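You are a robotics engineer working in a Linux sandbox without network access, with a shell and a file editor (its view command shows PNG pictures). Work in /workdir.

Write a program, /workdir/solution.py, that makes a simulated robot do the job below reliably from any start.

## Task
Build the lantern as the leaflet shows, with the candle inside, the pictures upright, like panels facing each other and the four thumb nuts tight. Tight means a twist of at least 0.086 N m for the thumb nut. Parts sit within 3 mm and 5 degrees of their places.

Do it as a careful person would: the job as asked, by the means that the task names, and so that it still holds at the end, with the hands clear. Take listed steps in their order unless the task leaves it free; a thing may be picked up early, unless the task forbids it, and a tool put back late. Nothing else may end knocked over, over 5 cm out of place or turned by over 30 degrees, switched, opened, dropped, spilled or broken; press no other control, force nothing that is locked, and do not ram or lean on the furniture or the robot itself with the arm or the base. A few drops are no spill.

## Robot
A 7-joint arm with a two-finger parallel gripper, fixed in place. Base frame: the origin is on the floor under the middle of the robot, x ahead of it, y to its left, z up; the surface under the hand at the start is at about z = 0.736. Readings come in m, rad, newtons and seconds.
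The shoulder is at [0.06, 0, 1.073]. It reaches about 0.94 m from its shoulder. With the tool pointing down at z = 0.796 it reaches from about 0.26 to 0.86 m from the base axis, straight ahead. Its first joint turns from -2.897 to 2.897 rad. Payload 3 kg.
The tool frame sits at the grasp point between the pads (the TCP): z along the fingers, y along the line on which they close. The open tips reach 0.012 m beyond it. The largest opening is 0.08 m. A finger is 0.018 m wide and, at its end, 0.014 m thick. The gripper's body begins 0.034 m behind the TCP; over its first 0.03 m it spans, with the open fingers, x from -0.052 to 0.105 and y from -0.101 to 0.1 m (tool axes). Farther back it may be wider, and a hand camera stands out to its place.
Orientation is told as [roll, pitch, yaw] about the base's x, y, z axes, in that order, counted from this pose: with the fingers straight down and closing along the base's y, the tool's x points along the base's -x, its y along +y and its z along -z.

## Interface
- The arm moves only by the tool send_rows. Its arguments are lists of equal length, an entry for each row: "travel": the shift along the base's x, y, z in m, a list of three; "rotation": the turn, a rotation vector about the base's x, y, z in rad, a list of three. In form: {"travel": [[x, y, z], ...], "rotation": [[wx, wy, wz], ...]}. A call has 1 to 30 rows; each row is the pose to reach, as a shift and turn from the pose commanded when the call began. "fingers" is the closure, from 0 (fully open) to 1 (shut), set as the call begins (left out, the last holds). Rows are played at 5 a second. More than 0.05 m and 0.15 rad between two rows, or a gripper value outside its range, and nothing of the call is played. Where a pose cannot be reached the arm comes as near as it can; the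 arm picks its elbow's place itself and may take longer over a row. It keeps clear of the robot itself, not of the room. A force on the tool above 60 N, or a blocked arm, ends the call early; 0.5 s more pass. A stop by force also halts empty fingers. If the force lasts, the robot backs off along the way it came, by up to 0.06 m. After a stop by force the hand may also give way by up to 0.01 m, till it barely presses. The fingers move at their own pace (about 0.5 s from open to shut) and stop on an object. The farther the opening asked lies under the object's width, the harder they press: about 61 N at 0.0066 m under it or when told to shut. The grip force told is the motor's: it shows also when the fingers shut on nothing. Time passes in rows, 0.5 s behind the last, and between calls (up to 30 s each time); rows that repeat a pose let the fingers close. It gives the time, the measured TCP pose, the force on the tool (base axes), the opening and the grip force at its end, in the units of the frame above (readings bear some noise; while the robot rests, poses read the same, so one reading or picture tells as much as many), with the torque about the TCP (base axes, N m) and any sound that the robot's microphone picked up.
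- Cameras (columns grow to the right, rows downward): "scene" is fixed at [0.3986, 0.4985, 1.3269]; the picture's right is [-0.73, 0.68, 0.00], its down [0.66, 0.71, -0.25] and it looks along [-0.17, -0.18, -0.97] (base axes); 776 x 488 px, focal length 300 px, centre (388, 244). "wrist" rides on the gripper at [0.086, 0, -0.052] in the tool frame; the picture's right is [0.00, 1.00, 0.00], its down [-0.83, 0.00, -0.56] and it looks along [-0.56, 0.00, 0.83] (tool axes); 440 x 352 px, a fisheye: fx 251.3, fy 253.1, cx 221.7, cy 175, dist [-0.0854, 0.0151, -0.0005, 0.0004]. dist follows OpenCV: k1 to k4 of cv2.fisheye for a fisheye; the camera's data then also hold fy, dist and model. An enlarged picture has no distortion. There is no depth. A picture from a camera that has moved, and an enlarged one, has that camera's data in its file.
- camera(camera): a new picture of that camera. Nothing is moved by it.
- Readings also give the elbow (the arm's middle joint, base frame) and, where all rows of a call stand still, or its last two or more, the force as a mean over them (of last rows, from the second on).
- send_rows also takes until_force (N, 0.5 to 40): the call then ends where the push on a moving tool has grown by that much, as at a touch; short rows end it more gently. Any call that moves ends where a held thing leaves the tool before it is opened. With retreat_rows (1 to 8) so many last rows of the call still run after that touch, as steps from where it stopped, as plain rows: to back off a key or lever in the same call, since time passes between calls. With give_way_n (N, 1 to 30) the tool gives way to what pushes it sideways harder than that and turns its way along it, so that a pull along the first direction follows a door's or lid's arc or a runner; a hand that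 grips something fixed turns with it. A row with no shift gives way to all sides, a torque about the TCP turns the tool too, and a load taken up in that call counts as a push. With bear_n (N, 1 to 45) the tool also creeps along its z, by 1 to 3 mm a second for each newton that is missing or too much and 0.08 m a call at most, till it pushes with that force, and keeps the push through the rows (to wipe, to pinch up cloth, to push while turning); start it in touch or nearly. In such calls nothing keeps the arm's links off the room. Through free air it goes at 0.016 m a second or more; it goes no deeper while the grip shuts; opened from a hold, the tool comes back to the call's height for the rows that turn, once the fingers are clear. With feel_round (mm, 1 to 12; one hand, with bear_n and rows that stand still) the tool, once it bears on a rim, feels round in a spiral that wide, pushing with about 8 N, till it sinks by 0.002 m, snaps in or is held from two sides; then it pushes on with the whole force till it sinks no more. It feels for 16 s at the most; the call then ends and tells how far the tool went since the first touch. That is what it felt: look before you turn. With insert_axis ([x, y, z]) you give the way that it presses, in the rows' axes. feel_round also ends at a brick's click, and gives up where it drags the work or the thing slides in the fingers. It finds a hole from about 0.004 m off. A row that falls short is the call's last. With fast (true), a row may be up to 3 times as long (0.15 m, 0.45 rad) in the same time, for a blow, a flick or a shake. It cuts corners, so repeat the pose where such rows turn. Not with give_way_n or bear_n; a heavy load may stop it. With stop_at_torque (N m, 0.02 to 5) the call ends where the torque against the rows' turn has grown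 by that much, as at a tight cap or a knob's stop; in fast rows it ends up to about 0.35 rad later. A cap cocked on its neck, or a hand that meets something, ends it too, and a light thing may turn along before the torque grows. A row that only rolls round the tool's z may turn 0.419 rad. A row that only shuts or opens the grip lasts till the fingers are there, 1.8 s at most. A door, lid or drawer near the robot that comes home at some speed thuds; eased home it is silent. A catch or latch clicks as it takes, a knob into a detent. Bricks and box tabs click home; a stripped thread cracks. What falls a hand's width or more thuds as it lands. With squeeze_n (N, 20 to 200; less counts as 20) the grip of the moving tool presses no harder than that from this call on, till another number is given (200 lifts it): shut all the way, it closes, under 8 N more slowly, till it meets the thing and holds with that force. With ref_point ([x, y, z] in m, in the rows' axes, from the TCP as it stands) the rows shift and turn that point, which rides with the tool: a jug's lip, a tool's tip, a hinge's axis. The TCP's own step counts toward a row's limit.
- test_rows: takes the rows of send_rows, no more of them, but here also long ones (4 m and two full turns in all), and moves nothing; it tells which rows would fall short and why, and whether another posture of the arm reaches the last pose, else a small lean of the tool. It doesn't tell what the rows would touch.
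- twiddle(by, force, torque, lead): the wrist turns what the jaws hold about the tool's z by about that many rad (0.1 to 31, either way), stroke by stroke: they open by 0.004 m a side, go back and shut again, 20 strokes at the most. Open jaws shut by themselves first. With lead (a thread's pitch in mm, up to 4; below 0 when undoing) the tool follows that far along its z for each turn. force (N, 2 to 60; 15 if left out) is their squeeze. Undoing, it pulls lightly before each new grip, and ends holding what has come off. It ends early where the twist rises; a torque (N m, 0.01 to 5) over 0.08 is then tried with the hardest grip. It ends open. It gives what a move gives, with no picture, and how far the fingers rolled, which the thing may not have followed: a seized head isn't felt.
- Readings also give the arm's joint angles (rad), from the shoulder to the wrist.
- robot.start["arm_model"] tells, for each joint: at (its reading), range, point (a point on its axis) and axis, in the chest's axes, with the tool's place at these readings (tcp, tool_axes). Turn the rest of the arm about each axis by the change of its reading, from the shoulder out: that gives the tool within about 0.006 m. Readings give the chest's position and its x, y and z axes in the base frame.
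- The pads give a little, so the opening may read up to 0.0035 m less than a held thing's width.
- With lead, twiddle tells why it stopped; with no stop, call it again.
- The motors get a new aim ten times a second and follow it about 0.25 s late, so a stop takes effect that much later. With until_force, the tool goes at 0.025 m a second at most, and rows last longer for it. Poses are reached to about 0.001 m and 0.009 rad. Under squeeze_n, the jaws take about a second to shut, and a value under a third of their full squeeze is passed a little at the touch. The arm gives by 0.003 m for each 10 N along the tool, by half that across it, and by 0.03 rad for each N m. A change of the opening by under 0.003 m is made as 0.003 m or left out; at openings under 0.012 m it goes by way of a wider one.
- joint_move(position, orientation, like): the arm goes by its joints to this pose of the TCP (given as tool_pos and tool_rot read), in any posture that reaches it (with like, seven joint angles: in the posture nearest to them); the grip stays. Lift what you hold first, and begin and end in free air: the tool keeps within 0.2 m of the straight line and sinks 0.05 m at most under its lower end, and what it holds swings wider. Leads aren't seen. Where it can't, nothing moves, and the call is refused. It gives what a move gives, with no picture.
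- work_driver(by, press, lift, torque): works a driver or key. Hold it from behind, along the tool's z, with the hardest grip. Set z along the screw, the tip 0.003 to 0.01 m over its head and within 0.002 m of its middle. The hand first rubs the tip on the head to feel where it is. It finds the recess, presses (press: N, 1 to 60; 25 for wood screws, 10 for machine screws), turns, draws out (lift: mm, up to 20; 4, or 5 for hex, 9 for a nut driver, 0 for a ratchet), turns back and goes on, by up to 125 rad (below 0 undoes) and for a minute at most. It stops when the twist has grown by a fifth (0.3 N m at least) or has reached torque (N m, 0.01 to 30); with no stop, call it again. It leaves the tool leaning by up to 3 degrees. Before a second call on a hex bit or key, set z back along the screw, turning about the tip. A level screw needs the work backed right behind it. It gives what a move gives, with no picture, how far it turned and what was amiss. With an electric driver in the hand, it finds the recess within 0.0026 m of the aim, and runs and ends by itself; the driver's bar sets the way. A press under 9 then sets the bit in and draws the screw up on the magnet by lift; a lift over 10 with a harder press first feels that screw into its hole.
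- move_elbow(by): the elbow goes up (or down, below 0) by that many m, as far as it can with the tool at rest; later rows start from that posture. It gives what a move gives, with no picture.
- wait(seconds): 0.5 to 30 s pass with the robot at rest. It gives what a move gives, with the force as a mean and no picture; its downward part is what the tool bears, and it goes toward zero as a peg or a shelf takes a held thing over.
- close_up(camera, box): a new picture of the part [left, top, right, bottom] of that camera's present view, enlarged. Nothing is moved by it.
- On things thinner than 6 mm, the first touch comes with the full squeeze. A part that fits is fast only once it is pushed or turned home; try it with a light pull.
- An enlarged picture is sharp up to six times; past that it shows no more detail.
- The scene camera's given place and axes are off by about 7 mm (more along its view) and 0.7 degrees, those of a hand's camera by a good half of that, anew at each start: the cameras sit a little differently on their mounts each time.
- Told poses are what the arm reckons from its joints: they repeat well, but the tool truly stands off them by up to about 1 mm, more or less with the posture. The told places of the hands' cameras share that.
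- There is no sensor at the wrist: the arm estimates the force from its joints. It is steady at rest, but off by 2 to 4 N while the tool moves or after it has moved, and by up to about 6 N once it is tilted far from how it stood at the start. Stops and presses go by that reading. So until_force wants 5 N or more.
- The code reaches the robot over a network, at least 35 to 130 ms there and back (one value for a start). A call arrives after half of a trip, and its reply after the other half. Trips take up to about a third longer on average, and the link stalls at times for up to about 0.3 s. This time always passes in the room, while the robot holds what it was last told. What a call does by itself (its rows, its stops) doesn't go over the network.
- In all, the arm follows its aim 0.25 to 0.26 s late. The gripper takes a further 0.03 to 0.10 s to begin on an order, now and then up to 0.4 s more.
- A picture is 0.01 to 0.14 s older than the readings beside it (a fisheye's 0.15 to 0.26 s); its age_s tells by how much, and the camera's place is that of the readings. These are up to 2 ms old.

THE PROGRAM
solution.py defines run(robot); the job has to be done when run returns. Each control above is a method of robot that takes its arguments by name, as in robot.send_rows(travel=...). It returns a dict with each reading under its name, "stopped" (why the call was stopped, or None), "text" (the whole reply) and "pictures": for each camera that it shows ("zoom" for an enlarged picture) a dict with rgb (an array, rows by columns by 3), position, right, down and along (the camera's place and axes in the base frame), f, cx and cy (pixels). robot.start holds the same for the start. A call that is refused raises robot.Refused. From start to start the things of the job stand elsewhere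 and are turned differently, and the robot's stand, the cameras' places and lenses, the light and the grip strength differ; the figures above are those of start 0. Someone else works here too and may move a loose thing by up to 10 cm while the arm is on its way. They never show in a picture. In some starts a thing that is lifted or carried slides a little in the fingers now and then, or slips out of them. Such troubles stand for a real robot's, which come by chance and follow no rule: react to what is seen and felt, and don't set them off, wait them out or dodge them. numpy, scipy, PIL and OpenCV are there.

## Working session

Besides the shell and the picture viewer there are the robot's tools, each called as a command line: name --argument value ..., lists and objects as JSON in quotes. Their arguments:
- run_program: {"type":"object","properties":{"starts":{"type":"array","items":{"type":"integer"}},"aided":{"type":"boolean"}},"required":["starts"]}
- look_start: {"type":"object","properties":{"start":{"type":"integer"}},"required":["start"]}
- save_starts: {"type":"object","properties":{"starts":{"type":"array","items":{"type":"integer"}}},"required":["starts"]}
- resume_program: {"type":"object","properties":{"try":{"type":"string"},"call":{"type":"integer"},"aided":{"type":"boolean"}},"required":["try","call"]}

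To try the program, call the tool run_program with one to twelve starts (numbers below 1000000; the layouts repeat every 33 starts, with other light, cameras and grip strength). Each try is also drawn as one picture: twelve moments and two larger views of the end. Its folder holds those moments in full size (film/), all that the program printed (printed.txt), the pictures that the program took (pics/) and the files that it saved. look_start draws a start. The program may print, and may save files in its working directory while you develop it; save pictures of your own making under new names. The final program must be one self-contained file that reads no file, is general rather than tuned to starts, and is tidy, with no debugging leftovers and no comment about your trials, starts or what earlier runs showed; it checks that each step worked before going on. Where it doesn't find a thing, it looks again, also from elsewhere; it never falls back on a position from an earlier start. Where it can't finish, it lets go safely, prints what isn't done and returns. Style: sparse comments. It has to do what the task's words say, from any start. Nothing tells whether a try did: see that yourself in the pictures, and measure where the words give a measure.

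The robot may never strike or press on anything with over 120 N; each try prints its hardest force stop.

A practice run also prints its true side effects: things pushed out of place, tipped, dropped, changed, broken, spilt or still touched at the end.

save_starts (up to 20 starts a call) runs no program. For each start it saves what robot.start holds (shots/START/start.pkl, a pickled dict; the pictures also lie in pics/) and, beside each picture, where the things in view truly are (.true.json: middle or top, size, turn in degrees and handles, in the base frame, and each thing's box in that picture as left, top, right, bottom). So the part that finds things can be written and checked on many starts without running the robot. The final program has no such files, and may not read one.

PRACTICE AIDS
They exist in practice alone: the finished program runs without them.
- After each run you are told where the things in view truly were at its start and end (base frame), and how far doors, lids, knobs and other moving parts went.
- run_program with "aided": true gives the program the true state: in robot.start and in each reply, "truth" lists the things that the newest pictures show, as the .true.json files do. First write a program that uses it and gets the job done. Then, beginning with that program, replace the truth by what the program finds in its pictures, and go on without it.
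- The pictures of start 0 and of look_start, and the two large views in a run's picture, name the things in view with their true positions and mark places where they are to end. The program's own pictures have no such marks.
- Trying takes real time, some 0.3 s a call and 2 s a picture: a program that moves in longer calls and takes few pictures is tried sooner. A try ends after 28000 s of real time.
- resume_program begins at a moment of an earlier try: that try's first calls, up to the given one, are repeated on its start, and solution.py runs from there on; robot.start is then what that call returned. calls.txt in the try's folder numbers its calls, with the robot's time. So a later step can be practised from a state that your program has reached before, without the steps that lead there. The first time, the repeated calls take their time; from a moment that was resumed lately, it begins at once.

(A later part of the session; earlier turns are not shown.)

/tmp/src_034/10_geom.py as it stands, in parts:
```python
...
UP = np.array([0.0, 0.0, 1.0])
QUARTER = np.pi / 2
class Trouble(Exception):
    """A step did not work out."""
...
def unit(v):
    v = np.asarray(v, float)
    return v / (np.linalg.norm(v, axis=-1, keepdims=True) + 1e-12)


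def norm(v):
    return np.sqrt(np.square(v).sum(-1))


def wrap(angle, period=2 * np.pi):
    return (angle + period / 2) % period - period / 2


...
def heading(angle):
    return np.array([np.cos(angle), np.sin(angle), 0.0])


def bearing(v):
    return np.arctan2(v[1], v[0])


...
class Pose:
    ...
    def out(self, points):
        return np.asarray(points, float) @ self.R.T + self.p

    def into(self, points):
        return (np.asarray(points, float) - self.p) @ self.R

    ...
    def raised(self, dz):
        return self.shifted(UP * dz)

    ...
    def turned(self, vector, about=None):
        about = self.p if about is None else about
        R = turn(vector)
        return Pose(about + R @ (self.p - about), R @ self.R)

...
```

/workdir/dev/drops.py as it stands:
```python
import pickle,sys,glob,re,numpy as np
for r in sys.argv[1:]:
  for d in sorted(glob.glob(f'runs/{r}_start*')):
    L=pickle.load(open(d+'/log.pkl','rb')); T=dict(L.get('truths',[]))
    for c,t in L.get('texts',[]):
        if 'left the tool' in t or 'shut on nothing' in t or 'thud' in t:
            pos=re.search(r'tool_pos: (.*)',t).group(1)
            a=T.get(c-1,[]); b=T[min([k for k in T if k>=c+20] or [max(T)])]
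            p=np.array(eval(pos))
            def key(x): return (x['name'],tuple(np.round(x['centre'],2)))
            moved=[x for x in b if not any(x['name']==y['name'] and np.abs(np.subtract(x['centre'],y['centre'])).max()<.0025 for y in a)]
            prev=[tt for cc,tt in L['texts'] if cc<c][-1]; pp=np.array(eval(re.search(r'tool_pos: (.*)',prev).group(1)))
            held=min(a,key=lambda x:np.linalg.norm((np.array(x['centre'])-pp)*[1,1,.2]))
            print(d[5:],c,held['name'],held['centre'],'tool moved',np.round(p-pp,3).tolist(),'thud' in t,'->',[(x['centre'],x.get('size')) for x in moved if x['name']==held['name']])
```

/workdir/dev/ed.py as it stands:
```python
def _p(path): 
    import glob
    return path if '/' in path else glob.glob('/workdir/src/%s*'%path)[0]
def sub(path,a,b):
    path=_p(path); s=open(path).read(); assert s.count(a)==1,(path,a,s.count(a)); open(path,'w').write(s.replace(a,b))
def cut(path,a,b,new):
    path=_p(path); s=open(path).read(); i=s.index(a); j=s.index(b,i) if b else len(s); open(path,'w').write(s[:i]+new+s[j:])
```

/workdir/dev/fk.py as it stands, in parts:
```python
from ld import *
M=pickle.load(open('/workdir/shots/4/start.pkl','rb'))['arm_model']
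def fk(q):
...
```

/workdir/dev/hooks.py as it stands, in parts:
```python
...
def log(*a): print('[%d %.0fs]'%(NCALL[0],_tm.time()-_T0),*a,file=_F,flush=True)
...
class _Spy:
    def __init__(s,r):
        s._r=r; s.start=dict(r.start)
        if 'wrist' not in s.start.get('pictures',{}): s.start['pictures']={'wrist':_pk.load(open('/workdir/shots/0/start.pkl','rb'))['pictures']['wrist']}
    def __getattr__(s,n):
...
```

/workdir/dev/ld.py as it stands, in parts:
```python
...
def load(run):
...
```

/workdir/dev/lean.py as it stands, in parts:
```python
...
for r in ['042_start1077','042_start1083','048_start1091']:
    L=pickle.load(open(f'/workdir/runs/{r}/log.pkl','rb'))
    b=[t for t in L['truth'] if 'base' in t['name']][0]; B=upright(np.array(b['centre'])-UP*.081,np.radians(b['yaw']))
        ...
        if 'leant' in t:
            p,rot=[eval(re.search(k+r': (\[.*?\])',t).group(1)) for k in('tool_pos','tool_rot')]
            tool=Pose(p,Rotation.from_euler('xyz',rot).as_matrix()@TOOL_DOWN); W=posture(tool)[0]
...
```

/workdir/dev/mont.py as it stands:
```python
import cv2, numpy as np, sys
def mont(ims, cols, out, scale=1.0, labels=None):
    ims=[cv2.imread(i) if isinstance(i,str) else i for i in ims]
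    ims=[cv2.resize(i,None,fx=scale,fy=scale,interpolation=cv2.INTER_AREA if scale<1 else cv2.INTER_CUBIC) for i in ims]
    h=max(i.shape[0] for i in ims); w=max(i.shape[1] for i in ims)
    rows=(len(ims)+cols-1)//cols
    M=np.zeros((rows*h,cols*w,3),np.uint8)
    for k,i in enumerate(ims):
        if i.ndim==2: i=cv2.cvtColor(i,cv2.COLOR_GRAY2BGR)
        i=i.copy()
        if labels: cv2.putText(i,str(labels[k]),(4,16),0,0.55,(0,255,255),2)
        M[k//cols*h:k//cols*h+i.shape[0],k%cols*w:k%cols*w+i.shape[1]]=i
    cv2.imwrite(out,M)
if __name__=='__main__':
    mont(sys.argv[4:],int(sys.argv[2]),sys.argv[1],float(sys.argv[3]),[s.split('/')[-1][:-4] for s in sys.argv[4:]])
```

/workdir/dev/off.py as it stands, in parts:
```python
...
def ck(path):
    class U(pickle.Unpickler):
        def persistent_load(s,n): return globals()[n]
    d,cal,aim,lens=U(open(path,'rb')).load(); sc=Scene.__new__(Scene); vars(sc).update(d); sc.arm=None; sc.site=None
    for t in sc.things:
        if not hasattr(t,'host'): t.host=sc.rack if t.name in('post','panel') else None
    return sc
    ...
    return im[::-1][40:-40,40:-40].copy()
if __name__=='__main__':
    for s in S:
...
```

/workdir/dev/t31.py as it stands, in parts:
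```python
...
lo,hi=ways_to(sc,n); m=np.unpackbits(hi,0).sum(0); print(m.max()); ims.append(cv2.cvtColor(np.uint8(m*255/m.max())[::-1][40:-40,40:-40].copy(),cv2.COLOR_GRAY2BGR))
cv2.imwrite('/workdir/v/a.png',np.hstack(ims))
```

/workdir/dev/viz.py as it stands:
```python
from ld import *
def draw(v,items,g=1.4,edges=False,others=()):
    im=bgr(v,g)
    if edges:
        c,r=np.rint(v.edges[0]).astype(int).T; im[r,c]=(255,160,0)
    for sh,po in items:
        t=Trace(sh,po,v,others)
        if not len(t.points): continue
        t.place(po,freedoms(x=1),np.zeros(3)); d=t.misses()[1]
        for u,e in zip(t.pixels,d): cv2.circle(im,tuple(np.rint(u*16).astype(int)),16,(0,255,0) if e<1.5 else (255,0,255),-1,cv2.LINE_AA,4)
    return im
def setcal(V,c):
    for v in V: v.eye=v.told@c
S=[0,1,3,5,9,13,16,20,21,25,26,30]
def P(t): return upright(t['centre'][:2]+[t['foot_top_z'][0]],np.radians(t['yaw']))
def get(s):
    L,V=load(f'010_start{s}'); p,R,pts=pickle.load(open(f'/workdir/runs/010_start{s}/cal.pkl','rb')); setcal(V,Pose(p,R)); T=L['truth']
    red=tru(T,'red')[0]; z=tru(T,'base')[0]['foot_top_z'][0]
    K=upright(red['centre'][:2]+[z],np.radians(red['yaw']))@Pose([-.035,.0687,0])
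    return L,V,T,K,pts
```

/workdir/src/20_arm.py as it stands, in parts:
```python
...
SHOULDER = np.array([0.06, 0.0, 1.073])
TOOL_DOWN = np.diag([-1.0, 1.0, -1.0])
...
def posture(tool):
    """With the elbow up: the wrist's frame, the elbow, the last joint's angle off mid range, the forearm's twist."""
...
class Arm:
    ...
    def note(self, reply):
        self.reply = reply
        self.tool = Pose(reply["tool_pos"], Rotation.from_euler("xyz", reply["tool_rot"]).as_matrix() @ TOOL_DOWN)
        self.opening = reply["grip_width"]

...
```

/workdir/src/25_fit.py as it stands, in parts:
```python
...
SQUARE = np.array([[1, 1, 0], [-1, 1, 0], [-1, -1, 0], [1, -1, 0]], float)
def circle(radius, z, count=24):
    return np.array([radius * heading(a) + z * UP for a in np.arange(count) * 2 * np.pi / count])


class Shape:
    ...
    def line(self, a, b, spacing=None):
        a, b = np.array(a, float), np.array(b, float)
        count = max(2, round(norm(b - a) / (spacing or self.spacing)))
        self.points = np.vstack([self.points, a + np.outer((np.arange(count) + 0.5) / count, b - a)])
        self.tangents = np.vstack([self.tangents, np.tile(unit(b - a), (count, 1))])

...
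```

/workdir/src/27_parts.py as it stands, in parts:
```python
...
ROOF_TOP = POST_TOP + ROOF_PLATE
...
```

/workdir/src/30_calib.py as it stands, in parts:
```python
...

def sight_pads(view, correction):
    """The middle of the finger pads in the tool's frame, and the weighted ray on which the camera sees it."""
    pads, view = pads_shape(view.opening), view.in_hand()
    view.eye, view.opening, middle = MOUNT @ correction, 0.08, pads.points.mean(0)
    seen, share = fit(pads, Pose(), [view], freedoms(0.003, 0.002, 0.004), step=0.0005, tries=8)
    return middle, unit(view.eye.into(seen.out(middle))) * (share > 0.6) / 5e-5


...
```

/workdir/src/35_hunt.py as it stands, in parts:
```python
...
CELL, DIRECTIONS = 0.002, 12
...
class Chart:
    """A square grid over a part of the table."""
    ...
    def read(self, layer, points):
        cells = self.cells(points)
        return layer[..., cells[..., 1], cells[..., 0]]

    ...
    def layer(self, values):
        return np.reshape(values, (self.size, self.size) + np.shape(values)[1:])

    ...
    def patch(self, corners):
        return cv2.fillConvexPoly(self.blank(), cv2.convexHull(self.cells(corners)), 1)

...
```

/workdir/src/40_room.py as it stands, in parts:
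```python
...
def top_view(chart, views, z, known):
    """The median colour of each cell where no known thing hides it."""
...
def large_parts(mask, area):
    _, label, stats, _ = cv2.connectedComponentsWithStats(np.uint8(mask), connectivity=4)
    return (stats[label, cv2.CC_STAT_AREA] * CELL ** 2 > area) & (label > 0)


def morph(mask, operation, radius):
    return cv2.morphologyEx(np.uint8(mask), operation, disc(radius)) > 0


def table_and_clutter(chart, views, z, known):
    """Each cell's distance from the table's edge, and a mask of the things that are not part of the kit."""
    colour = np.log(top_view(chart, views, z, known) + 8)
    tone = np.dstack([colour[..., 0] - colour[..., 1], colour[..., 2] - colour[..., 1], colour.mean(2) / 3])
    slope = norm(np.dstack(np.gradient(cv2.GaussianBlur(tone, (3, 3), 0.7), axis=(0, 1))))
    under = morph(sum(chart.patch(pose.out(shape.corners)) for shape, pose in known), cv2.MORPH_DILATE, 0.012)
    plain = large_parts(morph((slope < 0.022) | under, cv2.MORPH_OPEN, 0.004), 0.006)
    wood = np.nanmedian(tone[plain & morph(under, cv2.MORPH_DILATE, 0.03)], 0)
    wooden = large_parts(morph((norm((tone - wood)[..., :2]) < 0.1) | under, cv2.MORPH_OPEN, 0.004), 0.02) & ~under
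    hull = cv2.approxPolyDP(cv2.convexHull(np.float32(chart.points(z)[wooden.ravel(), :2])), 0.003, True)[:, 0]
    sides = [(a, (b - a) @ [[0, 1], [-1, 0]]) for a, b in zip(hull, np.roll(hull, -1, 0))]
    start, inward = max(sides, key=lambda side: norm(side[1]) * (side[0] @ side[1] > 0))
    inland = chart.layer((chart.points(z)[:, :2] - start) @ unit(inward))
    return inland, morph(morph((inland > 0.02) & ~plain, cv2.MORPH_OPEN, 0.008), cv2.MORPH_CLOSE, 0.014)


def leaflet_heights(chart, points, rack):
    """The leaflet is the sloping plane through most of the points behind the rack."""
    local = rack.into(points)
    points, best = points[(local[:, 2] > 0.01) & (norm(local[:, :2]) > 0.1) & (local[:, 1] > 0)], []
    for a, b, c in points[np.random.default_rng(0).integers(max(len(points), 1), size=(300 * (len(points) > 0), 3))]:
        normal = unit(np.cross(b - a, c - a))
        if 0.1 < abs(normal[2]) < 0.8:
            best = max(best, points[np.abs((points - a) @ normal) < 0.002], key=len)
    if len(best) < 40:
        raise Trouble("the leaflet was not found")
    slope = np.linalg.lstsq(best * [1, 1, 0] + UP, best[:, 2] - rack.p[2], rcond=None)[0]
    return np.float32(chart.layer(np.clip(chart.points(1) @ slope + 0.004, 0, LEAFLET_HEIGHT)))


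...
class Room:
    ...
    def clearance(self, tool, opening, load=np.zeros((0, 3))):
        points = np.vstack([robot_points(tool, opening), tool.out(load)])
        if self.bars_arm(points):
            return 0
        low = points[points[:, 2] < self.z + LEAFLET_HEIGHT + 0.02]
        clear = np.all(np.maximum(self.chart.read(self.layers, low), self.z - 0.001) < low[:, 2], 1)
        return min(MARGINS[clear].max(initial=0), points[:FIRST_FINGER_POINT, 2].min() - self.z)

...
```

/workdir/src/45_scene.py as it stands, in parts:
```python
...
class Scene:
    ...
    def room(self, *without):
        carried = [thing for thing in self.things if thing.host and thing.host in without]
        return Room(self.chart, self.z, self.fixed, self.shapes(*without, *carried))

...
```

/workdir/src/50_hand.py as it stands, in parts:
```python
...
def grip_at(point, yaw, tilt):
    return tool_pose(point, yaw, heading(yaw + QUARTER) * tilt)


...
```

View /workdir/runs/049_start1143/film.png

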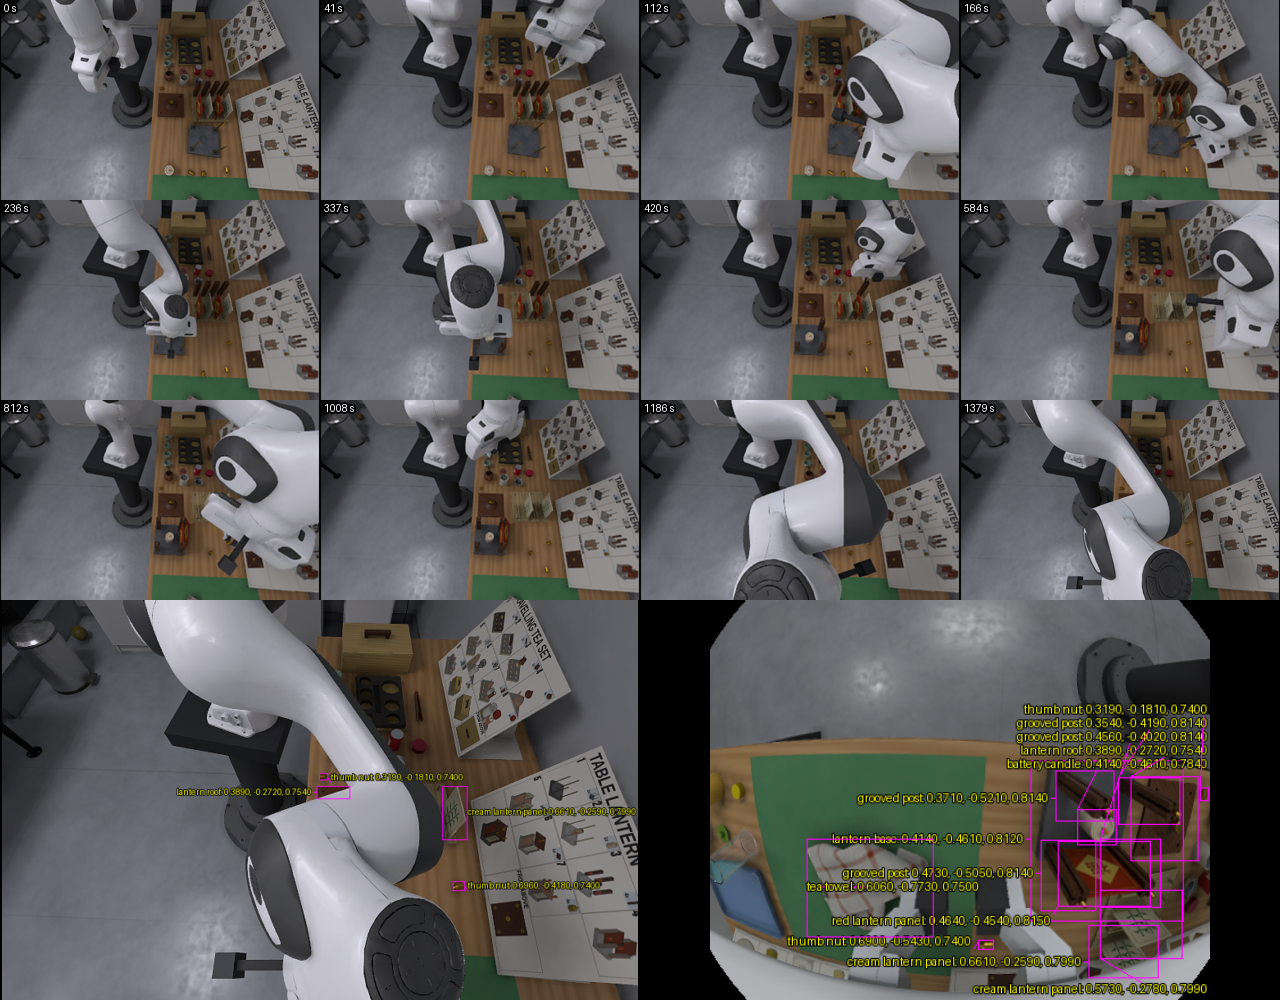

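```bash
cd /workdir/dev; cat ld.py | head -40; cat > edge.py <<'E'
from off import *
import glob
for d in sorted(glob.glob('/workdir/runs/0[34]*_start*')):
    try: L=pickle.load(open(d+'/log.pkl','rb')); s=L['scene']
    except Exception: continue
    ch=Chart(s['middle'],.48); i=s['inland']; g=np.array([i[0,1]-i[0,0],i[1,0]-i[0,0]])/CELL
    n=int(d.split('start')[1]); rack=[t for t in s['things'] if t[0]=='rack'][0]; lf=(s['fixed']>0)&(s['fixed']!=np.float32(.06))
    print(n%33,d[-13:],'normal %.0f'%np.degrees(bearing(g)),'rack inland %.3f'%ch.read(i,rack[2]),'rel %.0f'%np.degrees(wrap(bearing(g)-s['facing']-QUARTER)),'min thing %.3f'%min(ch.read(i,t[2]) for t in s['things']),'leaf %.3f'%i[lf].min())
E
timeout 550 python3 edge.py | sort -n > /tmp/edge.txt; wc -l /tmp/edge.txt; awk '{printf "%s%s", ($1!=p?"\n"$1": ":""), $4"/"$7"/"$9"/"$12"/"$14" "; p=$1}' /tmp/edge.txt
```

```text
import sys,glob,pickle,time,os
sys.path.insert(0,'/workdir/dev')
from mont import mont
for _f in sorted(glob.glob('/workdir/src/*.py')): exec(compile(open(_f).read(),_f,'exec'))
np.set_printoptions(suppress=True,linewidth=160,precision=4)
def load(run):
    L=pickle.load(open((run if run.startswith('/') else f'/workdir/runs/{run}')+'/log.pkl','rb'))
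    class Lazy:
        def __init__(s): s.c={}
        def __len__(s): return len(L['views'])
        def __getitem__(s,i):
            if isinstance(i,slice): return [s[j] for j in range(len(s))[i]]
            i=range(len(s))[i]
            if i not in s.c:
                p=dict(L['views'][i])
                if 'jpg' in p: p['rgb']=cv2.imdecode(p['jpg'],1)
                v=View(p,Pose(*L['cal']) if 'cal' in L else Pose()); v.tag=p['tag']; v.opening=p['opening']; v.meta=p; s.c[i]=v
            return s.c[i]
    return L,Lazy()
def tru(T,n): return [x for x in T if n in x['name']]
def bgr(v,g=1.0): return cv2.convertScaleAbs(v.rgb[...,::-1].copy(),alpha=g)
def mm(v): return np.round(np.array(v)*1e3,1).tolist()
68 /tmp/edge.txt
83/0.337/0/0.004/0.426 84/0.342/2/0.002/0.438 
1: 45/0.297/1/0.041/0.443 45/0.295/0/0.038/0.440 
2: 93/0.306/-0/0.058/0.436 93/0.307/-0/0.060/0.439 
3: 79/0.313/4/0.044/0.379 
4: -6/0.302/2/0.046/0.386 
5: 52/0.291/-0/0.078/0.400 
6: -10/0.312/-8/0.047/0.431 
7: 53/0.267/-1/0.029/0.358 
8: 58/0.315/1/0.070/0.407 59/0.313/2/0.062/0.420 
9: 93/0.295/-5/0.073/0.441 93/0.294/-6/0.074/0.443 
10: 89/0.315/1/0.020/0.406 
11: 82/0.310/4/0.040/0.434 
12: 83/0.310/-3/0.038/0.435 83/0.309/-3/0.041/0.431 83/0.308/-3/0.039/0.426 
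13: 96/0.311/-9/0.071/0.439 96/0.312/-9/0.073/0.440 96/0.311/-9/0.069/0.439 
14: 88/0.328/-5/0.057/0.444 89/0.326/-5/0.055/0.444 
15: 77/0.309/2/0.064/0.441 
16: 89/0.305/7/0.059/0.403 89/0.304/7/0.056/0.400 
17: 78/0.294/-1/0.093/0.387 
18: 55/0.304/4/0.035/0.404 55/0.304/5/0.036/0.401 55/0.303/5/0.037/0.398 
19: 76/0.301/1/0.040/0.413 76/0.299/1/0.042/0.414 
20: -5/0.305/-15/0.026/0.439 -4/0.305/-14/0.021/0.432 
21: 10/0.298/-2/0.031/0.404 10/0.296/-2/0.030/0.407 
22: 56/0.328/-4/0.060/0.430 56/0.335/-4/0.066/0.437 56/0.325/-4/0.058/0.430 56/0.328/-4/0.060/0.428 56/0.188/-5/0.072/-0.427 
23: 40/0.297/2/0.003/0.387 40/0.297/2/0.002/0.394 40/0.297/2/0.002/0.392 
24: 84/0.315/2/0.043/0.438 84/0.313/2/0.043/0.438 83/0.313/2/0.043/0.435 
25: 14/0.321/2/0.027/0.416 14/0.323/2/0.029/0.419 
26: 101/0.328/-1/0.006/0.461 
27: 42/0.287/-5/0.069/0.364 42/0.287/-5/0.068/0.360 43/0.288/-4/0.068/0.361 
28: 56/0.325/3/0.077/0.441 57/0.327/4/0.077/0.438 
29: 87/0.318/3/0.019/0.437 88/0.319/3/0.022/0.441 88/0.319/2/0.020/0.441 
30: -90/0.346/-106/0.262/-0.000 6/0.301/-10/0.066/0.435 
31: 91/0.299/1/0.103/0.409 92/0.300/2/0.103/0.398 92/0.301/2/0.106/0.401 92/0.300/2/0.104/0.398 
32: 50/0.323/-5/0.018/0.445 50/0.321/-5/0.018/0.450 
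```

```bash
cd /workdir/dev; grep -E "^22 |^30 " /tmp/edge.txt; cat > edge2.py <<'E'
from off import *
def inputs(run):
    L,V=load(run); s=L['scene']; n=next(f['views'][0] for f in L['fits'] if f['who']=='sight_pads')
    return Chart(s['middle'],.48),V[n-20:n],s['z']+.006,[(globals()[t[1]],Pose(t[2],t[3])) for t in s['things']],s
if __name__=='__main__':
  ims=[]
  for run in sys.argv[1:]:
    chart,views,z,known,s=inputs(run); tv=top_view(chart,views,z,known)
    colour = np.log(tv + 8)
    tone = np.dstack([colour[..., 0] - colour[..., 1], colour[..., 2] - colour[..., 1], colour.mean(2) / 3])
    slope = norm(np.dstack(np.gradient(cv2.GaussianBlur(tone, (3, 3), 0.7), axis=(0, 1))))
    under = morph(sum(chart.patch(pose.out(shape.corners)) for shape, pose in known), cv2.MORPH_DILATE, 0.012)
    plain = large_parts(morph((slope < 0.022) | under, cv2.MORPH_OPEN, 0.004), 0.006)
    wood = np.nanmedian(tone[plain & morph(under, cv2.MORPH_DILATE, 0.03)], 0)
    wooden = large_parts(morph((norm((tone - wood)[..., :2]) < 0.1) | under, cv2.MORPH_OPEN, 0.004), 0.02) & ~under
    a=np.uint8(np.nan_to_num(tv)[...,::-1]*1.3).copy(); a[np.abs(s['inland'])<.002]=(0,0,255); b=np.uint8(np.dstack([wooden,wooden,s['fixed']>0])*255); ims+=[a[::-1],b[::-1]]
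  cv2.imwrite('/workdir/v/a.png',cv2.resize(np.hstack(ims),None,fx=.8,fy=.8))
E
timeout 300 python3 edge2.py 049_start1152 $(grep "0.188" /tmp/edge.txt | awk '{print $2}')
```

```text
22 /037_start154 normal 56 rack inland 0.328 rel -4 min thing 0.060 leaf 0.430
22 035_start1012 normal 56 rack inland 0.335 rel -4 min thing 0.066 leaf 0.437
22 042_start1045 normal 56 rack inland 0.325 rel -4 min thing 0.058 leaf 0.430
22 s/030_start22 normal 56 rack inland 0.328 rel -4 min thing 0.060 leaf 0.428
22 s/037_start55 normal 56 rack inland 0.188 rel -5 min thing 0.072 leaf -0.427
30 049_start1152 normal -90 rack inland 0.346 rel -106 min thing 0.262 leaf -0.000
30 s/030_start30 normal 6 rack inland 0.301 rel -10 min thing 0.066 leaf 0.435Traceback (most recent call last):
  File "/workdir/dev/edge2.py", line 8, in <module>
    chart,views,z,known,s=inputs(run); tv=top_view(chart,views,z,known)
                          ~~~~~~^^^^^
  File "/workdir/dev/edge2.py", line 3, in inputs
    L,V=load(run); s=L['scene']; n=next(f['views'][0] for f in L['fits'] if f['who']=='sight_pads')
        ~~~~^^^^^
  File "/workdir/dev/ld.py", line 7, in load
    L=pickle.load(open((run if run.startswith('/') else f'/workdir/runs/{run}')+'/log.pkl','rb'))
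                  ~~~~^^^^^^^^^^^^^^^^^^^^^^^^^^^^^^^^^^^^^^^^^^^^^^^^^^^^^^^^^^^^^^^^^^^^^^^^^^
FileNotFoundError: [Errno 2] No such file or directory: '/workdir/runs/s/037_start55/log.pkl'
```

View /workdir/v/a.png

```text
read_image /workdir/v/a.png failed: ret.returncode=1, ret.stderr=b'convert: the picture is 1440x8640 pixels; each side may be at most 4096\n'
```

```bash
cd /workdir/dev; timeout 300 python3 edge2.py 049_start1152 037_start55; grep -E "errors|scene z" ../runs/037_start55/log.txt
```

```text
[172 127s] scene z 0.7424 nuts 4 cal [-5.6, -1.9, 4.1] [2.7, -0.3, 1.9]
[172 127s] errors [0.0, 147.1, 157.9, 180.4, 204.2, 351.8, 356.7, 365.6, 380.4, 3.2, 2.5, 5.4, 3.1, 4.1, 3.3, 154.9]
```

View /workdir/v/a.png

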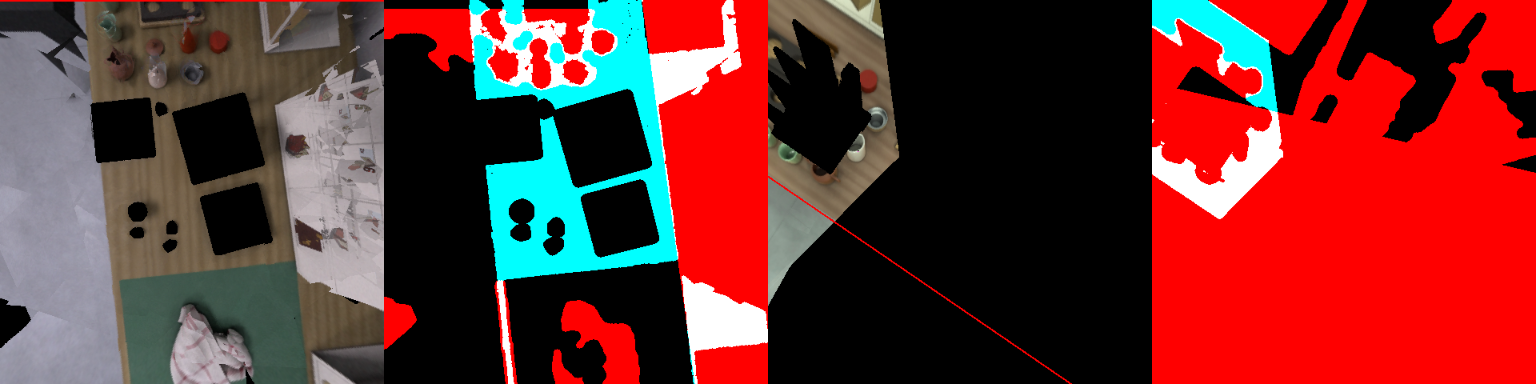

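```bash
cd /workdir; PYTHONPATH=dev python3 - <<'E'
from ed import *
s=open('src/40_room.py').read()
a=s.index('def table_and_clutter'); b=s.index('def leaflet_heights')
s=s[:a]+'''def table_edge(chart, contrast, kit):
    """Each cell's distance from the table's edge, which is the longest line between the robot and the kit."""
    points, best = chart.points(0), (0, None, None)
    marks, bins = points[contrast.ravel()], np.arange(0.1, 0.9, CELL)
    for inward in circle(1, 0, 1440):
        votes = np.convolve(np.histogram(marks @ inward, bins)[0], [1 / 3] * 3, "same")
        votes *= bins[1:] < (kit @ inward).min() + 0.01
        best = max(best, (votes.max() * CELL, inward, bins[1:][votes.argmax()]), key=lambda line: line[0])
    length, inward, offset = best
    if length < 0.3:
        raise Trouble("the table's edge was not found")
    return chart.layer(points @ inward - offset)


def table_and_clutter(chart, views, z, known):
    """Each cell's distance from the table's edge, and a mask of the things that are not part of the kit."""
    colour = np.log(top_view(chart, views, z, known) + 8)
    tone = np.dstack([colour[..., 0] - colour[..., 1], colour[..., 2] - colour[..., 1], colour.mean(2) / 3])
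    slope = norm(np.dstack(np.gradient(cv2.GaussianBlur(tone, (3, 3), 0.7), axis=(0, 1))))
    under = morph(sum(chart.patch(pose.out(shape.corners)) for shape, pose in known), cv2.MORPH_DILATE, 0.012)
    plain = large_parts(morph((slope < 0.022) | under, cv2.MORPH_OPEN, 0.004), 0.006)
    inland = table_edge(chart, slope > 0.022, np.array([pose.out(shape.middle) for shape, pose in known]))
    return inland, morph(morph((inland > 0.02) & ~plain, cv2.MORPH_OPEN, 0.008), cv2.MORPH_CLOSE, 0.014)


'''+s[b:]
open('src/40_room.py','w').write(s)
E
cd dev; cat > edge3.py <<'E'
from edge2 import *
import ld
os.makedirs('/tmp/eg',exist_ok=True)
def job(d):
    run=d.split('/')[-1]
    try: chart,views,z,known,s=inputs(run)
    except Exception: return
    colour=np.log(top_view(chart,views,z,known)+8)
    tone = np.dstack([colour[..., 0] - colour[..., 1], colour[..., 2] - colour[..., 1], colour.mean(2) / 3])
    slope = norm(np.dstack(np.gradient(cv2.GaussianBlur(tone, (3, 3), 0.7), axis=(0, 1))))
    np.savez('/tmp/eg/'+run,slope=slope,kit=np.array([p.out(q.middle) for q,p in known]),middle=s['middle'],inland=s['inland'],fixed=s['fixed'])
import multiprocessing as mp
mp.Pool(2).map(job,sorted(glob.glob('/workdir/runs/0[34]*_start*')+glob.glob('/workdir/runs/029*')),1)
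E
OMP_NUM_THREADS=1 timeout 500 python3 edge3.py; cat > edge4.py <<'E'
from off import *
R=[]
for f in sorted(glob.glob('/tmp/eg/*.npz')):
    D=dict(np.load(f)); ch=Chart(D['middle'],.48); c=D['slope']>.022
    try: i=table_edge(ch,c,D['kit'])
    except Trouble as e: print(f,e); continue
    pts=ch.points(0); marks=pts[(c&(np.abs(i)>.03)).ravel()]; bins=np.arange(.1,.9,CELL)
    second=max((np.convolve(np.histogram(marks@n,bins)[0],[1/3]*3,'same')*(bins[1:]<(D['kit']@n).min()+.01)).max() for n in circle(1,0,720))*CELL
    near=np.abs(D['inland'])<.003; e=(i-D['inland'])[near]
    R.append('%s %.0f..%.0f L%.2f/%.2f'%(f[8:-4].replace('_start','/'),e.min()*1e3,e.max()*1e3,(c&(np.abs(i+.001)<.003)).sum()/3*CELL,second))
print(' | '.join(R))
E
OMP_NUM_THREADS=1 timeout 500 python3 edge4.py
```

```text
/tmp/eg/035_start1012.npz the table's edge was not found
/tmp/eg/037_start55.npz the table's edge was not found
029/10 -3..2 L0.95/0.61 | 029/11 -2..1 L0.96/0.52 | 029/12 -5..6 L0.97/0.58 | 029/14 -3..2 L0.92/0.59 | 029/15 -3..3 L0.95/0.56 | 029/17 -4..1 L0.93/0.62 | 029/2 1..5 L0.96/0.56 | 029/21 -7..2 L0.92/0.47 | 029/4 -5..0 L0.90/0.56 | 029/6 -4..4 L0.97/0.57 | 029/7 -6..4 L0.89/0.41 | 029/8 -2..2 L1.00/0.53 | 030/12 -1..-1 L0.97/0.58 | 030/18 -4..1 L0.93/0.44 | 030/19 -6..2 L0.93/0.50 | 030/22 -1..-1 L0.89/0.48 | 030/23 -5..2 L0.85/0.50 | 030/27 -1..-1 L0.90/0.45 | 030/28 -4..-0 L0.92/0.48 | 030/29 -9..5 L0.88/0.54 | 030/30 -2..1 L0.80/0.48 | 030/31 -4..-1 L0.94/0.49 | 030/32 -1..3 L0.81/0.50 | 033/0 -9..4 L0.86/0.49 | 033/1 -4..3 L0.94/0.50 | 033/13 -6..1 L0.91/0.48 | 033/16 -4..0 L0.92/0.54 | 033/18 -6..5 L0.94/0.47 | 033/20 -4..2 L0.95/0.58 | 033/23 -4..2 L0.84/0.52 | 033/24 -2..2 L0.91/0.59 | 033/25 -9..4 L0.90/0.38 | 033/31 -4..2 L0.94/0.47 | 033/9 0..1 L0.96/0.46 |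 035/1000 -2..-1 L0.94/0.57 | 035/1003 -6..1 L0.88/0.52 | 035/1006 -2..-1 L0.96/0.59 | 035/1009 -5..1 L0.97/0.45 | 035/1015 -7..5 L0.95/0.40 | 035/1018 -7..6 L0.85/0.48 | 035/1021 -8..3 L0.94/0.52 | 035/1024 -6..4 L0.89/0.52 | 035/1027 -4..-1 L0.96/0.57 | 035/1030 -6..5 L0.90/0.46 | 037/154 -3..-1 L0.88/0.42 | 042/1045 -3..4 L0.80/0.44 | 042/1056 -5..1 L0.83/0.49 | 042/1059 -6..3 L0.96/0.51 | 042/1062 -3..-0 L0.94/0.57 | 042/1065 -0..0 L0.95/0.55 | 042/1068 -3..0 L0.87/0.59 | 042/1071 -3..1 L0.98/0.59 | 042/1074 -2..-1 L0.91/0.42 | 042/1077 -4..3 L0.93/0.54 | 042/1080 -10..2 L0.90/0.55 | 042/1083 -7..3 L0.88/0.49 | 048/1091 -3..0 L0.95/0.53 | 048/1094 -4..-0 L0.92/0.58 | 048/1097 -18..3 L0.91/0.49 | 048/1100 -7..1 L0.93/0.58 | 048/1103 -3..-3 L0.93/0.51 | 048/1106 -4..2 L0.93/0.64 | 048/1109 -2..-2 L0.95/0.55 | 048/1112 -3..-1 L0.86/0.51 | 048/1115 -3..-1 L0.92/0.55 | 048/1118 -5..3 L0.93/0.58 | 048/1121 -2..-1 L0.65/0.49 | 049/1124 -2..-0 L0.96/0.61 | 049/1130 -3..2 L0.97/0.45 | 049/1134 -4..-4 L0.88/0.58 | 049/1135 -5..-1 L0.87/0.54 | 049/1136 -2..-2 L0.95/0.56 | 049/1143 -1..-1 L0.97/0.48 | 049/1146 -8..4 L0.95/0.63 | 049/1149 -4..-1 L0.91/0.51 | 049/1151 -11..3 L0.89/0.55 | 049/1152 -208..747 L0.77/0.53 | 049/1153 -3..2 L0.94/0.52
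```

```bash
cd /workdir/dev; cat > edge5.py <<'E'
from edge2 import *
ims=[]
for run in sys.argv[1:]:
    chart,views,z,known,s=inputs(run); tv=top_view(chart,views,z,known); D=np.load('/tmp/eg/'+run+'.npz')
    a=np.uint8(np.clip(np.nan_to_num(tv)[...,::-1]*1.3,0,255)).copy(); b=np.uint8(np.dstack([D['slope']>.022,D['slope']>.022,D['slope']>.05])*255); ims+=[a[::-1],b[::-1]]
cv2.imwrite('/workdir/v/a.png',cv2.resize(np.hstack(ims),None,fx=.8,fy=.8))
E
timeout 100 python3 edge5.py 048_start1121 035_start1012
```

```text
(no output)
```

View /workdir/v/a.png

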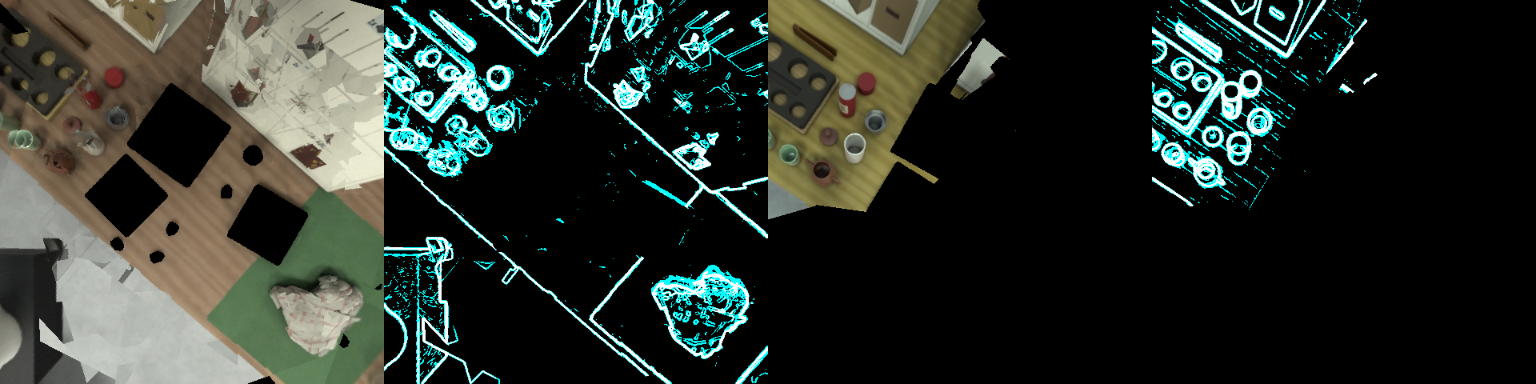

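```bash
cd /workdir; PYTHONPATH=dev python3 - <<'E'
from ed import *
sub('40','''        votes *= bins[1:] < (kit @ inward).min() + 0.01
''','''        votes = (votes - ndimage.median_filter(votes, 21)) * (bins[1:] < (kit @ inward).min() + 0.015)
''')
E
cd dev; cat > edge4.py <<'E'
from off import *
R=[]
for f in sorted(glob.glob('/tmp/eg/*.npz')):
    D=dict(np.load(f)); ch=Chart(D['middle'],.48); c=D['slope']>.022
    try: i=table_edge(ch,c,D['kit'])
    except Trouble as e: print(f,e); continue
    pts=ch.points(0); bins=np.arange(.1,.9,CELL)
    def top(m,N):
        marks=pts[m.ravel()]; b=0
        for n in N:
            v=np.convolve(np.histogram(marks@n,bins)[0],[1/3]*3,'same'); b=max(b,((v-ndimage.median_filter(v,21))*(bins[1:]<(D['kit']@n).min()+.015)).max())
        return b*CELL
    near=np.abs(D['inland'])<.003; e=(i-D['inland'])[near]
    R.append((e.min()*1e3,e.max()*1e3,top(c,[unit([i[0,1]-i[0,0],i[1,0]-i[0,0],0])]),top(c&(np.abs(i)>.03),circle(1,0,360))))
R=np.array(R); print(np.percentile(R,[0,2,10,50,90,98,100],0).round(2))
E
OMP_NUM_THREADS=1 timeout 500 python3 edge4.py
cat > lean2.py <<'E'
from off import *
import re
r='049_start1146'; L=pickle.load(open(f'/workdir/runs/{r}/log.pkl','rb')); sc=ck(f'/workdir/runs/{r}/ck631.pkl'); B=sc.base.pose
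for n,t in L['texts']:
    if n in(633,635,637,639):
        print(n,t[:520].replace('\n',' | '))
        p,rot=[eval(re.search(k+r': (\[.*?\])',t).group(1)) for k in('tool_pos','tool_rot')]
        tool=Pose(p,Rotation.from_euler('xyz',rot).as_matrix()@TOOL_DOWN); W,el,*_=posture(tool)
        if n==637:
            c=B.out(SQUARE*.07+UP*ROOF_TOP); print('elbow',el,'wrist',W.p,W.R,'\ncorners wrist\n',W.into(c)*1e3,'\ntool\n',tool.into(c)*1e3, sc.room().clearance(tool.raised(.0),.08))
print(pickle.load(open('/workdir/shots/0/start.pkl','rb'))['arm_model'])
E
timeout 100 python3 lean2.py
```

```text
/tmp/eg/035_start1012.npz the table's edge was not found
/tmp/eg/037_start55.npz the table's edge was not found
[[-208.36   -3.19    0.53    0.11]
 [ -12.94   -1.72    0.6     0.12]
 [  -7.8    -0.69    0.67    0.14]
 [  -3.76    2.31    0.73    0.19]
 [  -0.57    4.86    0.79    0.24]
 [   1.1     7.26    0.8     0.26]
 [   1.68  746.6     0.83    0.28]]
633 time: 1204.4 | tool_pos: [0.6253, 0.6007, 0.8031] | tool_rot: [-0.003, -0.383, 1.021] | contact_force: [-1.1, -0.5, 0.0] | mean force: [-1.03, -0.63, 0.05] | ft_torque: [0.02, -0.09, -0.1] | grip_width: 0.0378 | finger_force: 0.1 | joint angles: [0.637, 1.115, 0.25, 1.162, -0.229, 0.517, -0.136] | elbow: [0.304, 0.206, 1.1399] | joints allow a turn about the tool's z of: [2.618, -3.84] | chest position: [-0.0001, 0.0001, 1.0729] | chest axes: [[1.0, 0.0, 0.0], [0.0, 1.0, 0.0], [0.0, 0.0, 1.0]]
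635 time: 1206.1 | tool_pos: [0.6254, 0.5998, 0.795] | tool_rot: [-0.004, -0.382, 1.038] | contact_force: [-0.2, -1.4, 0.0] | mean force: [-0.26, -1.26, 0.15] | ft_torque: [0.05, 0.11, -0.02] | grip_width: 0.0378 | finger_force: 0.0 | joint angles: [0.632, 1.134, 0.257, 1.152, -0.229, 0.511, -0.159] | elbow: [0.306, 0.2061, 1.1339] | joints allow a turn about the tool's z of: [2.618, -3.84] | chest position: [-0.0001, 0.0001, 1.0729] | chest axes: [[1.0, 0.0, 0.0], [0.0, 1.0, 0.0], [0.0, 0.0, 1.0]]
637 time: 1208.7 | tool_pos: [0.6245, 0.5999, 0.7631] | tool_rot: [-0.004, -0.382, 1.038] | contact_force: [-0.7, 0.1, 0.5] | mean force: [-0.65, -0.06, 0.62] | ft_torque: [-0.04, 0.1, -0.11] | grip_width: 0.0378 | finger_force: 0.0 | joint angles: [0.642, 1.206, 0.25, 1.103, -0.232, 0.487, -0.162] | elbow: [0.307, 0.21, 1.111] | joints allow a turn about the tool's z of: [2.618, -3.665] | the wrist leant on something, up to 21 N | chest position: [-0.0001, 0.0001, 1.0729] | chest axes: [[1.0, 0.0, 0.0], [0.0, 1.0, 0.0], [0.0, 0.0, 1.0]]
elbow [0.2828 0.235  1.1155] wrist [0.5189 0.4841 0.9244] [[ 0.5172 -0.6364  0.572 ]
 [ 0.5456  0.7605  0.3528]
 [-0.6595  0.1293  0.7405]] 
corners wrist
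 [[  14.1252  -66.4484   -9.933 ]
 [ -52.2822 -183.5433  -48.5011]
 [  29.4826 -258.1219   37.2062]
 [  95.89   -141.027    75.7743]] 
tool
 [[ 107.9714  -29.9619 -189.8451]
 [ 210.3721 -116.2467 -230.6988]
 [ 130.5075 -226.4945 -198.0329]
 [  28.1068 -140.2097 -157.1791]] 0.008
639 time: 1210.0 | tool_pos: [0.6255, 0.6003, 0.7625] | tool_rot: [0.002, -0.375, 1.037] | contact_force: [-0.4, -0.8, 0.6] | mean force: [-0.42, -0.49, 0.53] | ft_torque: [0.09, 0.05, -0.08] | grip_width: 0.0378 | finger_force: 0.1 | joint angles: [0.641, 1.215, 0.253, 1.086, -0.229, 0.504, -0.168] | elbow: [0.3071, 0.21, 1.108] | joints allow a turn about the tool's z of: [2.618, -3.665] | chest position: [-0.0001, 0.0001, 1.0729] | chest axes: [[1.0, 0.0, 0.0], [0.0, 1.0, 0.0], [0.0, 0.0, 1.0]]
{'at': [1.25437, -0.1384, 0.00122, 2.44067, 0.0, 0.8395, 1.25594], 'range': [[-2.86234, 2.86234], [-1.72788, 1.72788], [-2.86234, 2.86234], [0.10472, 3.03687], [-2.86234, 2.86234], [-0.57596, 3.12414], [-3.64774, 2.07694]], 'point': [[0.06, 0.0, 0.0], [0.06, 0.0, 0.0], [0.0464, -0.0414, 0.313], [0.0718, 0.0363, 0.3244], [0.1775, 0.3603, 0.1292], [0.1775, 0.3603, 0.1292], [0.2048, 0.444, 0.0222]], 'axis': [[0.0, 0.0, 1.0], [-0.9504, 0.3111, 0.0], [-0.0429, -0.1311, 0.9904], [-0.9507, 0.31, -0.0002], [0.2308, 0.7075, -0.668], [-0.9507, 0.31, -0.0001], [0.0001, -0.0002, -1.0]], 'slides': [False, False, False, False, False, False, False], 'tcp': [0.2048, 0.444, -0.0778], 'tool_axes': [[-1.0, 0.0003, -0.0001], [0.0003, 1.0, -0.0002], [0.0001, -0.0002, -1.0]]}
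```

```bash
cd /workdir; sed -i 's/if length < 0.3:/if length < 0.35:/' src/40_room.py; cd dev; cat > elb.py <<'E'
from off import *
import re
M=pickle.load(open('/workdir/shots/0/start.pkl','rb'))['arm_model']
def fk(q):
    T=Pose(); o=[]
    for i in range(7):
        T=T@Pose().turned(np.array(M['axis'][i])*(q[i]-M['at'][i]),np.array(M['point'][i])); o.append(T)
    return o
def parse(t):
    p,rot,q,el=[eval(re.search(k+r': (\[.*?\])',t).group(1)) for k in('tool_pos','tool_rot','joint angles','elbow')]
    return Pose(p,Rotation.from_euler('xyz',rot).as_matrix()@TOOL_DOWN),q,np.array(el)
def err(t):
    tool,q,el=parse(t); W,e,*_=posture(tool); w=fk(q)[4].out(M['point'][5])+UP*1.073; side=heading(bearing(W.p-SHOULDER)+QUARTER)
    return tool,q,(el-e)@side,W.into(w)[1]
if __name__=='__main__':
  R=[]
  for d in sorted(glob.glob('/workdir/runs/04[89]_*')):
    L=pickle.load(open(d+'/log.pkl','rb')); T=L['texts']; me=[int(x) for x in re.findall(r'\[(\d+) \d+s\]\s+move_elbow',open(d+'/log.txt').read())]; o=[]
    for i,(n,t) in enumerate(T):
        if n in me: o.append('%.0f>%.0f>%.0f'%tuple(err(T[j][1])[2]*1e3 for j in(i-1,i,i+1)))
        tool,q,e,w=err(t)
        if tool.p[2]<L['scene']['z']+.05: R.append((e*1e3,w*1e3,q[5],norm((tool.p-SHOULDER)[:2])))
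    print(d[-4:],' '.join(o[:10]))
  R=np.array(R); print(len(R),np.percentile(np.abs(R),[10,50,90,97,100],0).round(2))
E
timeout 500 python3 elb.py
```

```text
1091 -112>-27>-14 102>19>19 -106>-26>-26
1094 -102>-58>-55 131>61>62
1097 -127>-14>-14 -240>-170>-172 -138>-56>-58
1100 -136>-12>-12 -126>-54>-61 -100>-56>-56
1103 -103>-40>-28 -131>-21>-22 107>5>6
1106 121>48>48 -144>-44>-48 131>34>35
1109 111>59>60
1112 123>45>47 -266>-43>-45 -183>-54>-59
1115 -156>-48>-49 -116>-28>-29 107>57>58 -175>-44>-46 -121>-36>-37
1118 -105>-46>-47
1121 -100>-64>-56 -101>-64>-65 -101>-60>-69 -121>-29>-28 -123>-31>-32 -155>-88>-92
1124 -112>-46>-27 115>24>24 -112>-46>-27
1130 -171>-40>-42
1134 -102>-35>-36 111>27>26
1135 101>64>65
1136 99>32>33 -188>-63>-66 -182>-66>-67
1143 -165>-52>-41 109>14>38 -115>-64>-49 -149>-53>-41 -119>-38>-28
1146 -104>-34>-35 99>55>56
1149 -147>-45>-28 108>50>-42 -112>-36>-21 -99>-60>-27
1151 -168>-70>-71 102>18>18 -105>-58>-61
1152 -116>0>-1 -164>-32>-21 -267>-237>-159 -159>-75>-205 -223>-22>-33 109>53>-1 -115>-23>-13 -200>-149>-73 -107>-31>-83 -257>-183>-64
1153 -115>-30>-31 -122>-54>-59
1132 [[  5.71   2.14   0.14   0.46]
 [ 32.16  13.62   0.51   0.57]
 [ 71.36  33.17   1.     0.78]
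 [ 93.61  51.53   1.22   0.82]
 [240.2   85.91   1.46   0.86]]
```

```bash
cd /workdir; timeout 500 python3 dev/drops.py 029 030 035 042 048 | sed -E 's/_start/\//; s/, \[0\.[0-9]+, 0\.[0-9]+, 0\.[0-9]+\]\)/)/g; s/tool moved//' | cut -c1-150
```

```text
029/15 1030 thumb nut [0.685, 0.21, 0.941]  [-0.085, 0.027, 0.021] False -> [([0.658, 0.197, 0.914]), ([0.673, 0.343, 0.914]), ([0.592, 0.277, 0.914])
029/15 1201 thumb nut [0.657, 0.197, 0.941]  [-0.109, 0.042, 0.02] False -> [([0.609, 0.186, 0.914]), ([0.648, 0.328, 0.914]), ([0.557, 0.276, 0.914])
030/18 440 thumb nut [0.398, 0.509, 0.902]  [0.011, 0.025, 0.024] False -> [([0.402, 0.517, 0.901])]
030/19 373 lantern roof [0.254, 0.398, 0.763]  [-0.0, 0.001, 0.134] False -> []
030/19 725 thumb nut [0.405, 0.405, 0.912]  [0.0, 0.0, 0.003] True -> [([0.336, 0.41, 0.753])]
030/22 302 cream lantern panel [0.223, 0.703, 0.813]  [-0.0, -0.0, 0.1] False -> []
030/22 374 cream lantern panel [0.178, 0.624, 0.813]  [0.0, -0.001, 0.1] False -> []
030/22 452 lantern roof [0.07, 0.497, 0.767]  [0.076, 0.009, 0.177] True -> [([0.095, 0.497, 0.767])]
030/22 753 thumb nut [0.145, 0.425, 0.783]  [-0.0, 0.001, 0.091] False -> [([0.148, 0.414, 0.753])]
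030/23 160 grooved post [0.504, 0.493, 0.804]  [0.0, -0.0, 0.097] False -> []
030/23 653 thumb nut [0.638, 0.035, 0.772]  [-0.001, 0.012, 0.151] True -> [([0.689, 0.037, 0.743])]
030/27 128 grooved post [0.399, 0.499, 0.809]  [0.0, -0.001, 0.087] False -> []
030/27 749 thumb nut [0.553, 0.172, 0.778]  [0.003, -0.009, 0.065] True -> [([0.555, 0.164, 0.748])]
035/1009 101 thumb nut [0.593, 0.43, 0.779]  [0.006, -0.017, 0.005] False -> [([0.596, 0.432, 0.75])]
035/1009 574 thumb nut [0.649, 0.274, 0.779]  [-0.11, 0.086, 0.183] True -> [([0.622, 0.291, 0.01])]
035/1009 576 grooved post [0.507, 0.381, 0.823]  [0.0, -0.0, -0.0] True -> []
042/1065 444 thumb nut [0.447, 0.396, 0.941]  [0.036, -0.009, 0.001] True -> [([0.494, 0.476, 0.758])]
042/1065 779 thumb nut [0.414, 0.381, 0.787]  [0.006, -0.002, 0.154] True -> [([0.374, 0.403, 0.758])]
042/1071 268 grooved post [0.471, 0.546, 0.819]  [0.046, -0.06, 0.167] True -> [([0.492, 0.517, 0.819])]
042/1074 612 thumb nut [0.518, 0.279, 0.775]  [-0.027, 0.054, 0.174] True -> [([0.367, 0.347, 0.745])]
042/1077 232 grooved post [0.552, -0.177, 0.802]  [-0.0, 0.0, 0.098] False -> []
042/1077 271 grooved post [0.552, -0.177, 0.802]  [-0.001, -0.001, 0.097] False -> []
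042/1077 310 grooved post [0.552, -0.178, 0.802]  [-0.001, -0.0, 0.098] False -> []
042/1077 623 thumb nut [0.412, -0.477, 0.896]  [0.003, -0.001, 0.054] False -> []
048/1100 74 thumb nut [0.535, 0.388, 0.772]  [0.062, -0.039, 0.005] False -> [([0.584, 0.357, 0.743])]
048/1103 190 grooved post [0.309, 0.543, 0.81]  [-0.0, -0.0, 0.097] False -> []
048/1103 231 grooved post [0.31, 0.543, 0.81]  [0.0, -0.001, 0.126] False -> []
048/1106 184 grooved post [0.39, 0.555, 0.802]  [0.0, -0.0, 0.097] False -> []
048/1106 770 thumb nut [0.485, 0.352, 0.77]  [-0.0, -0.001, 0.08] False -> [([0.471, 0.364, 0.74])]
048/1121 741 thumb nut [0.519, 0.284, 0.78]  [-0.004, 0.004, 0.086] True -> [([0.523, 0.288, 0.75])]
```

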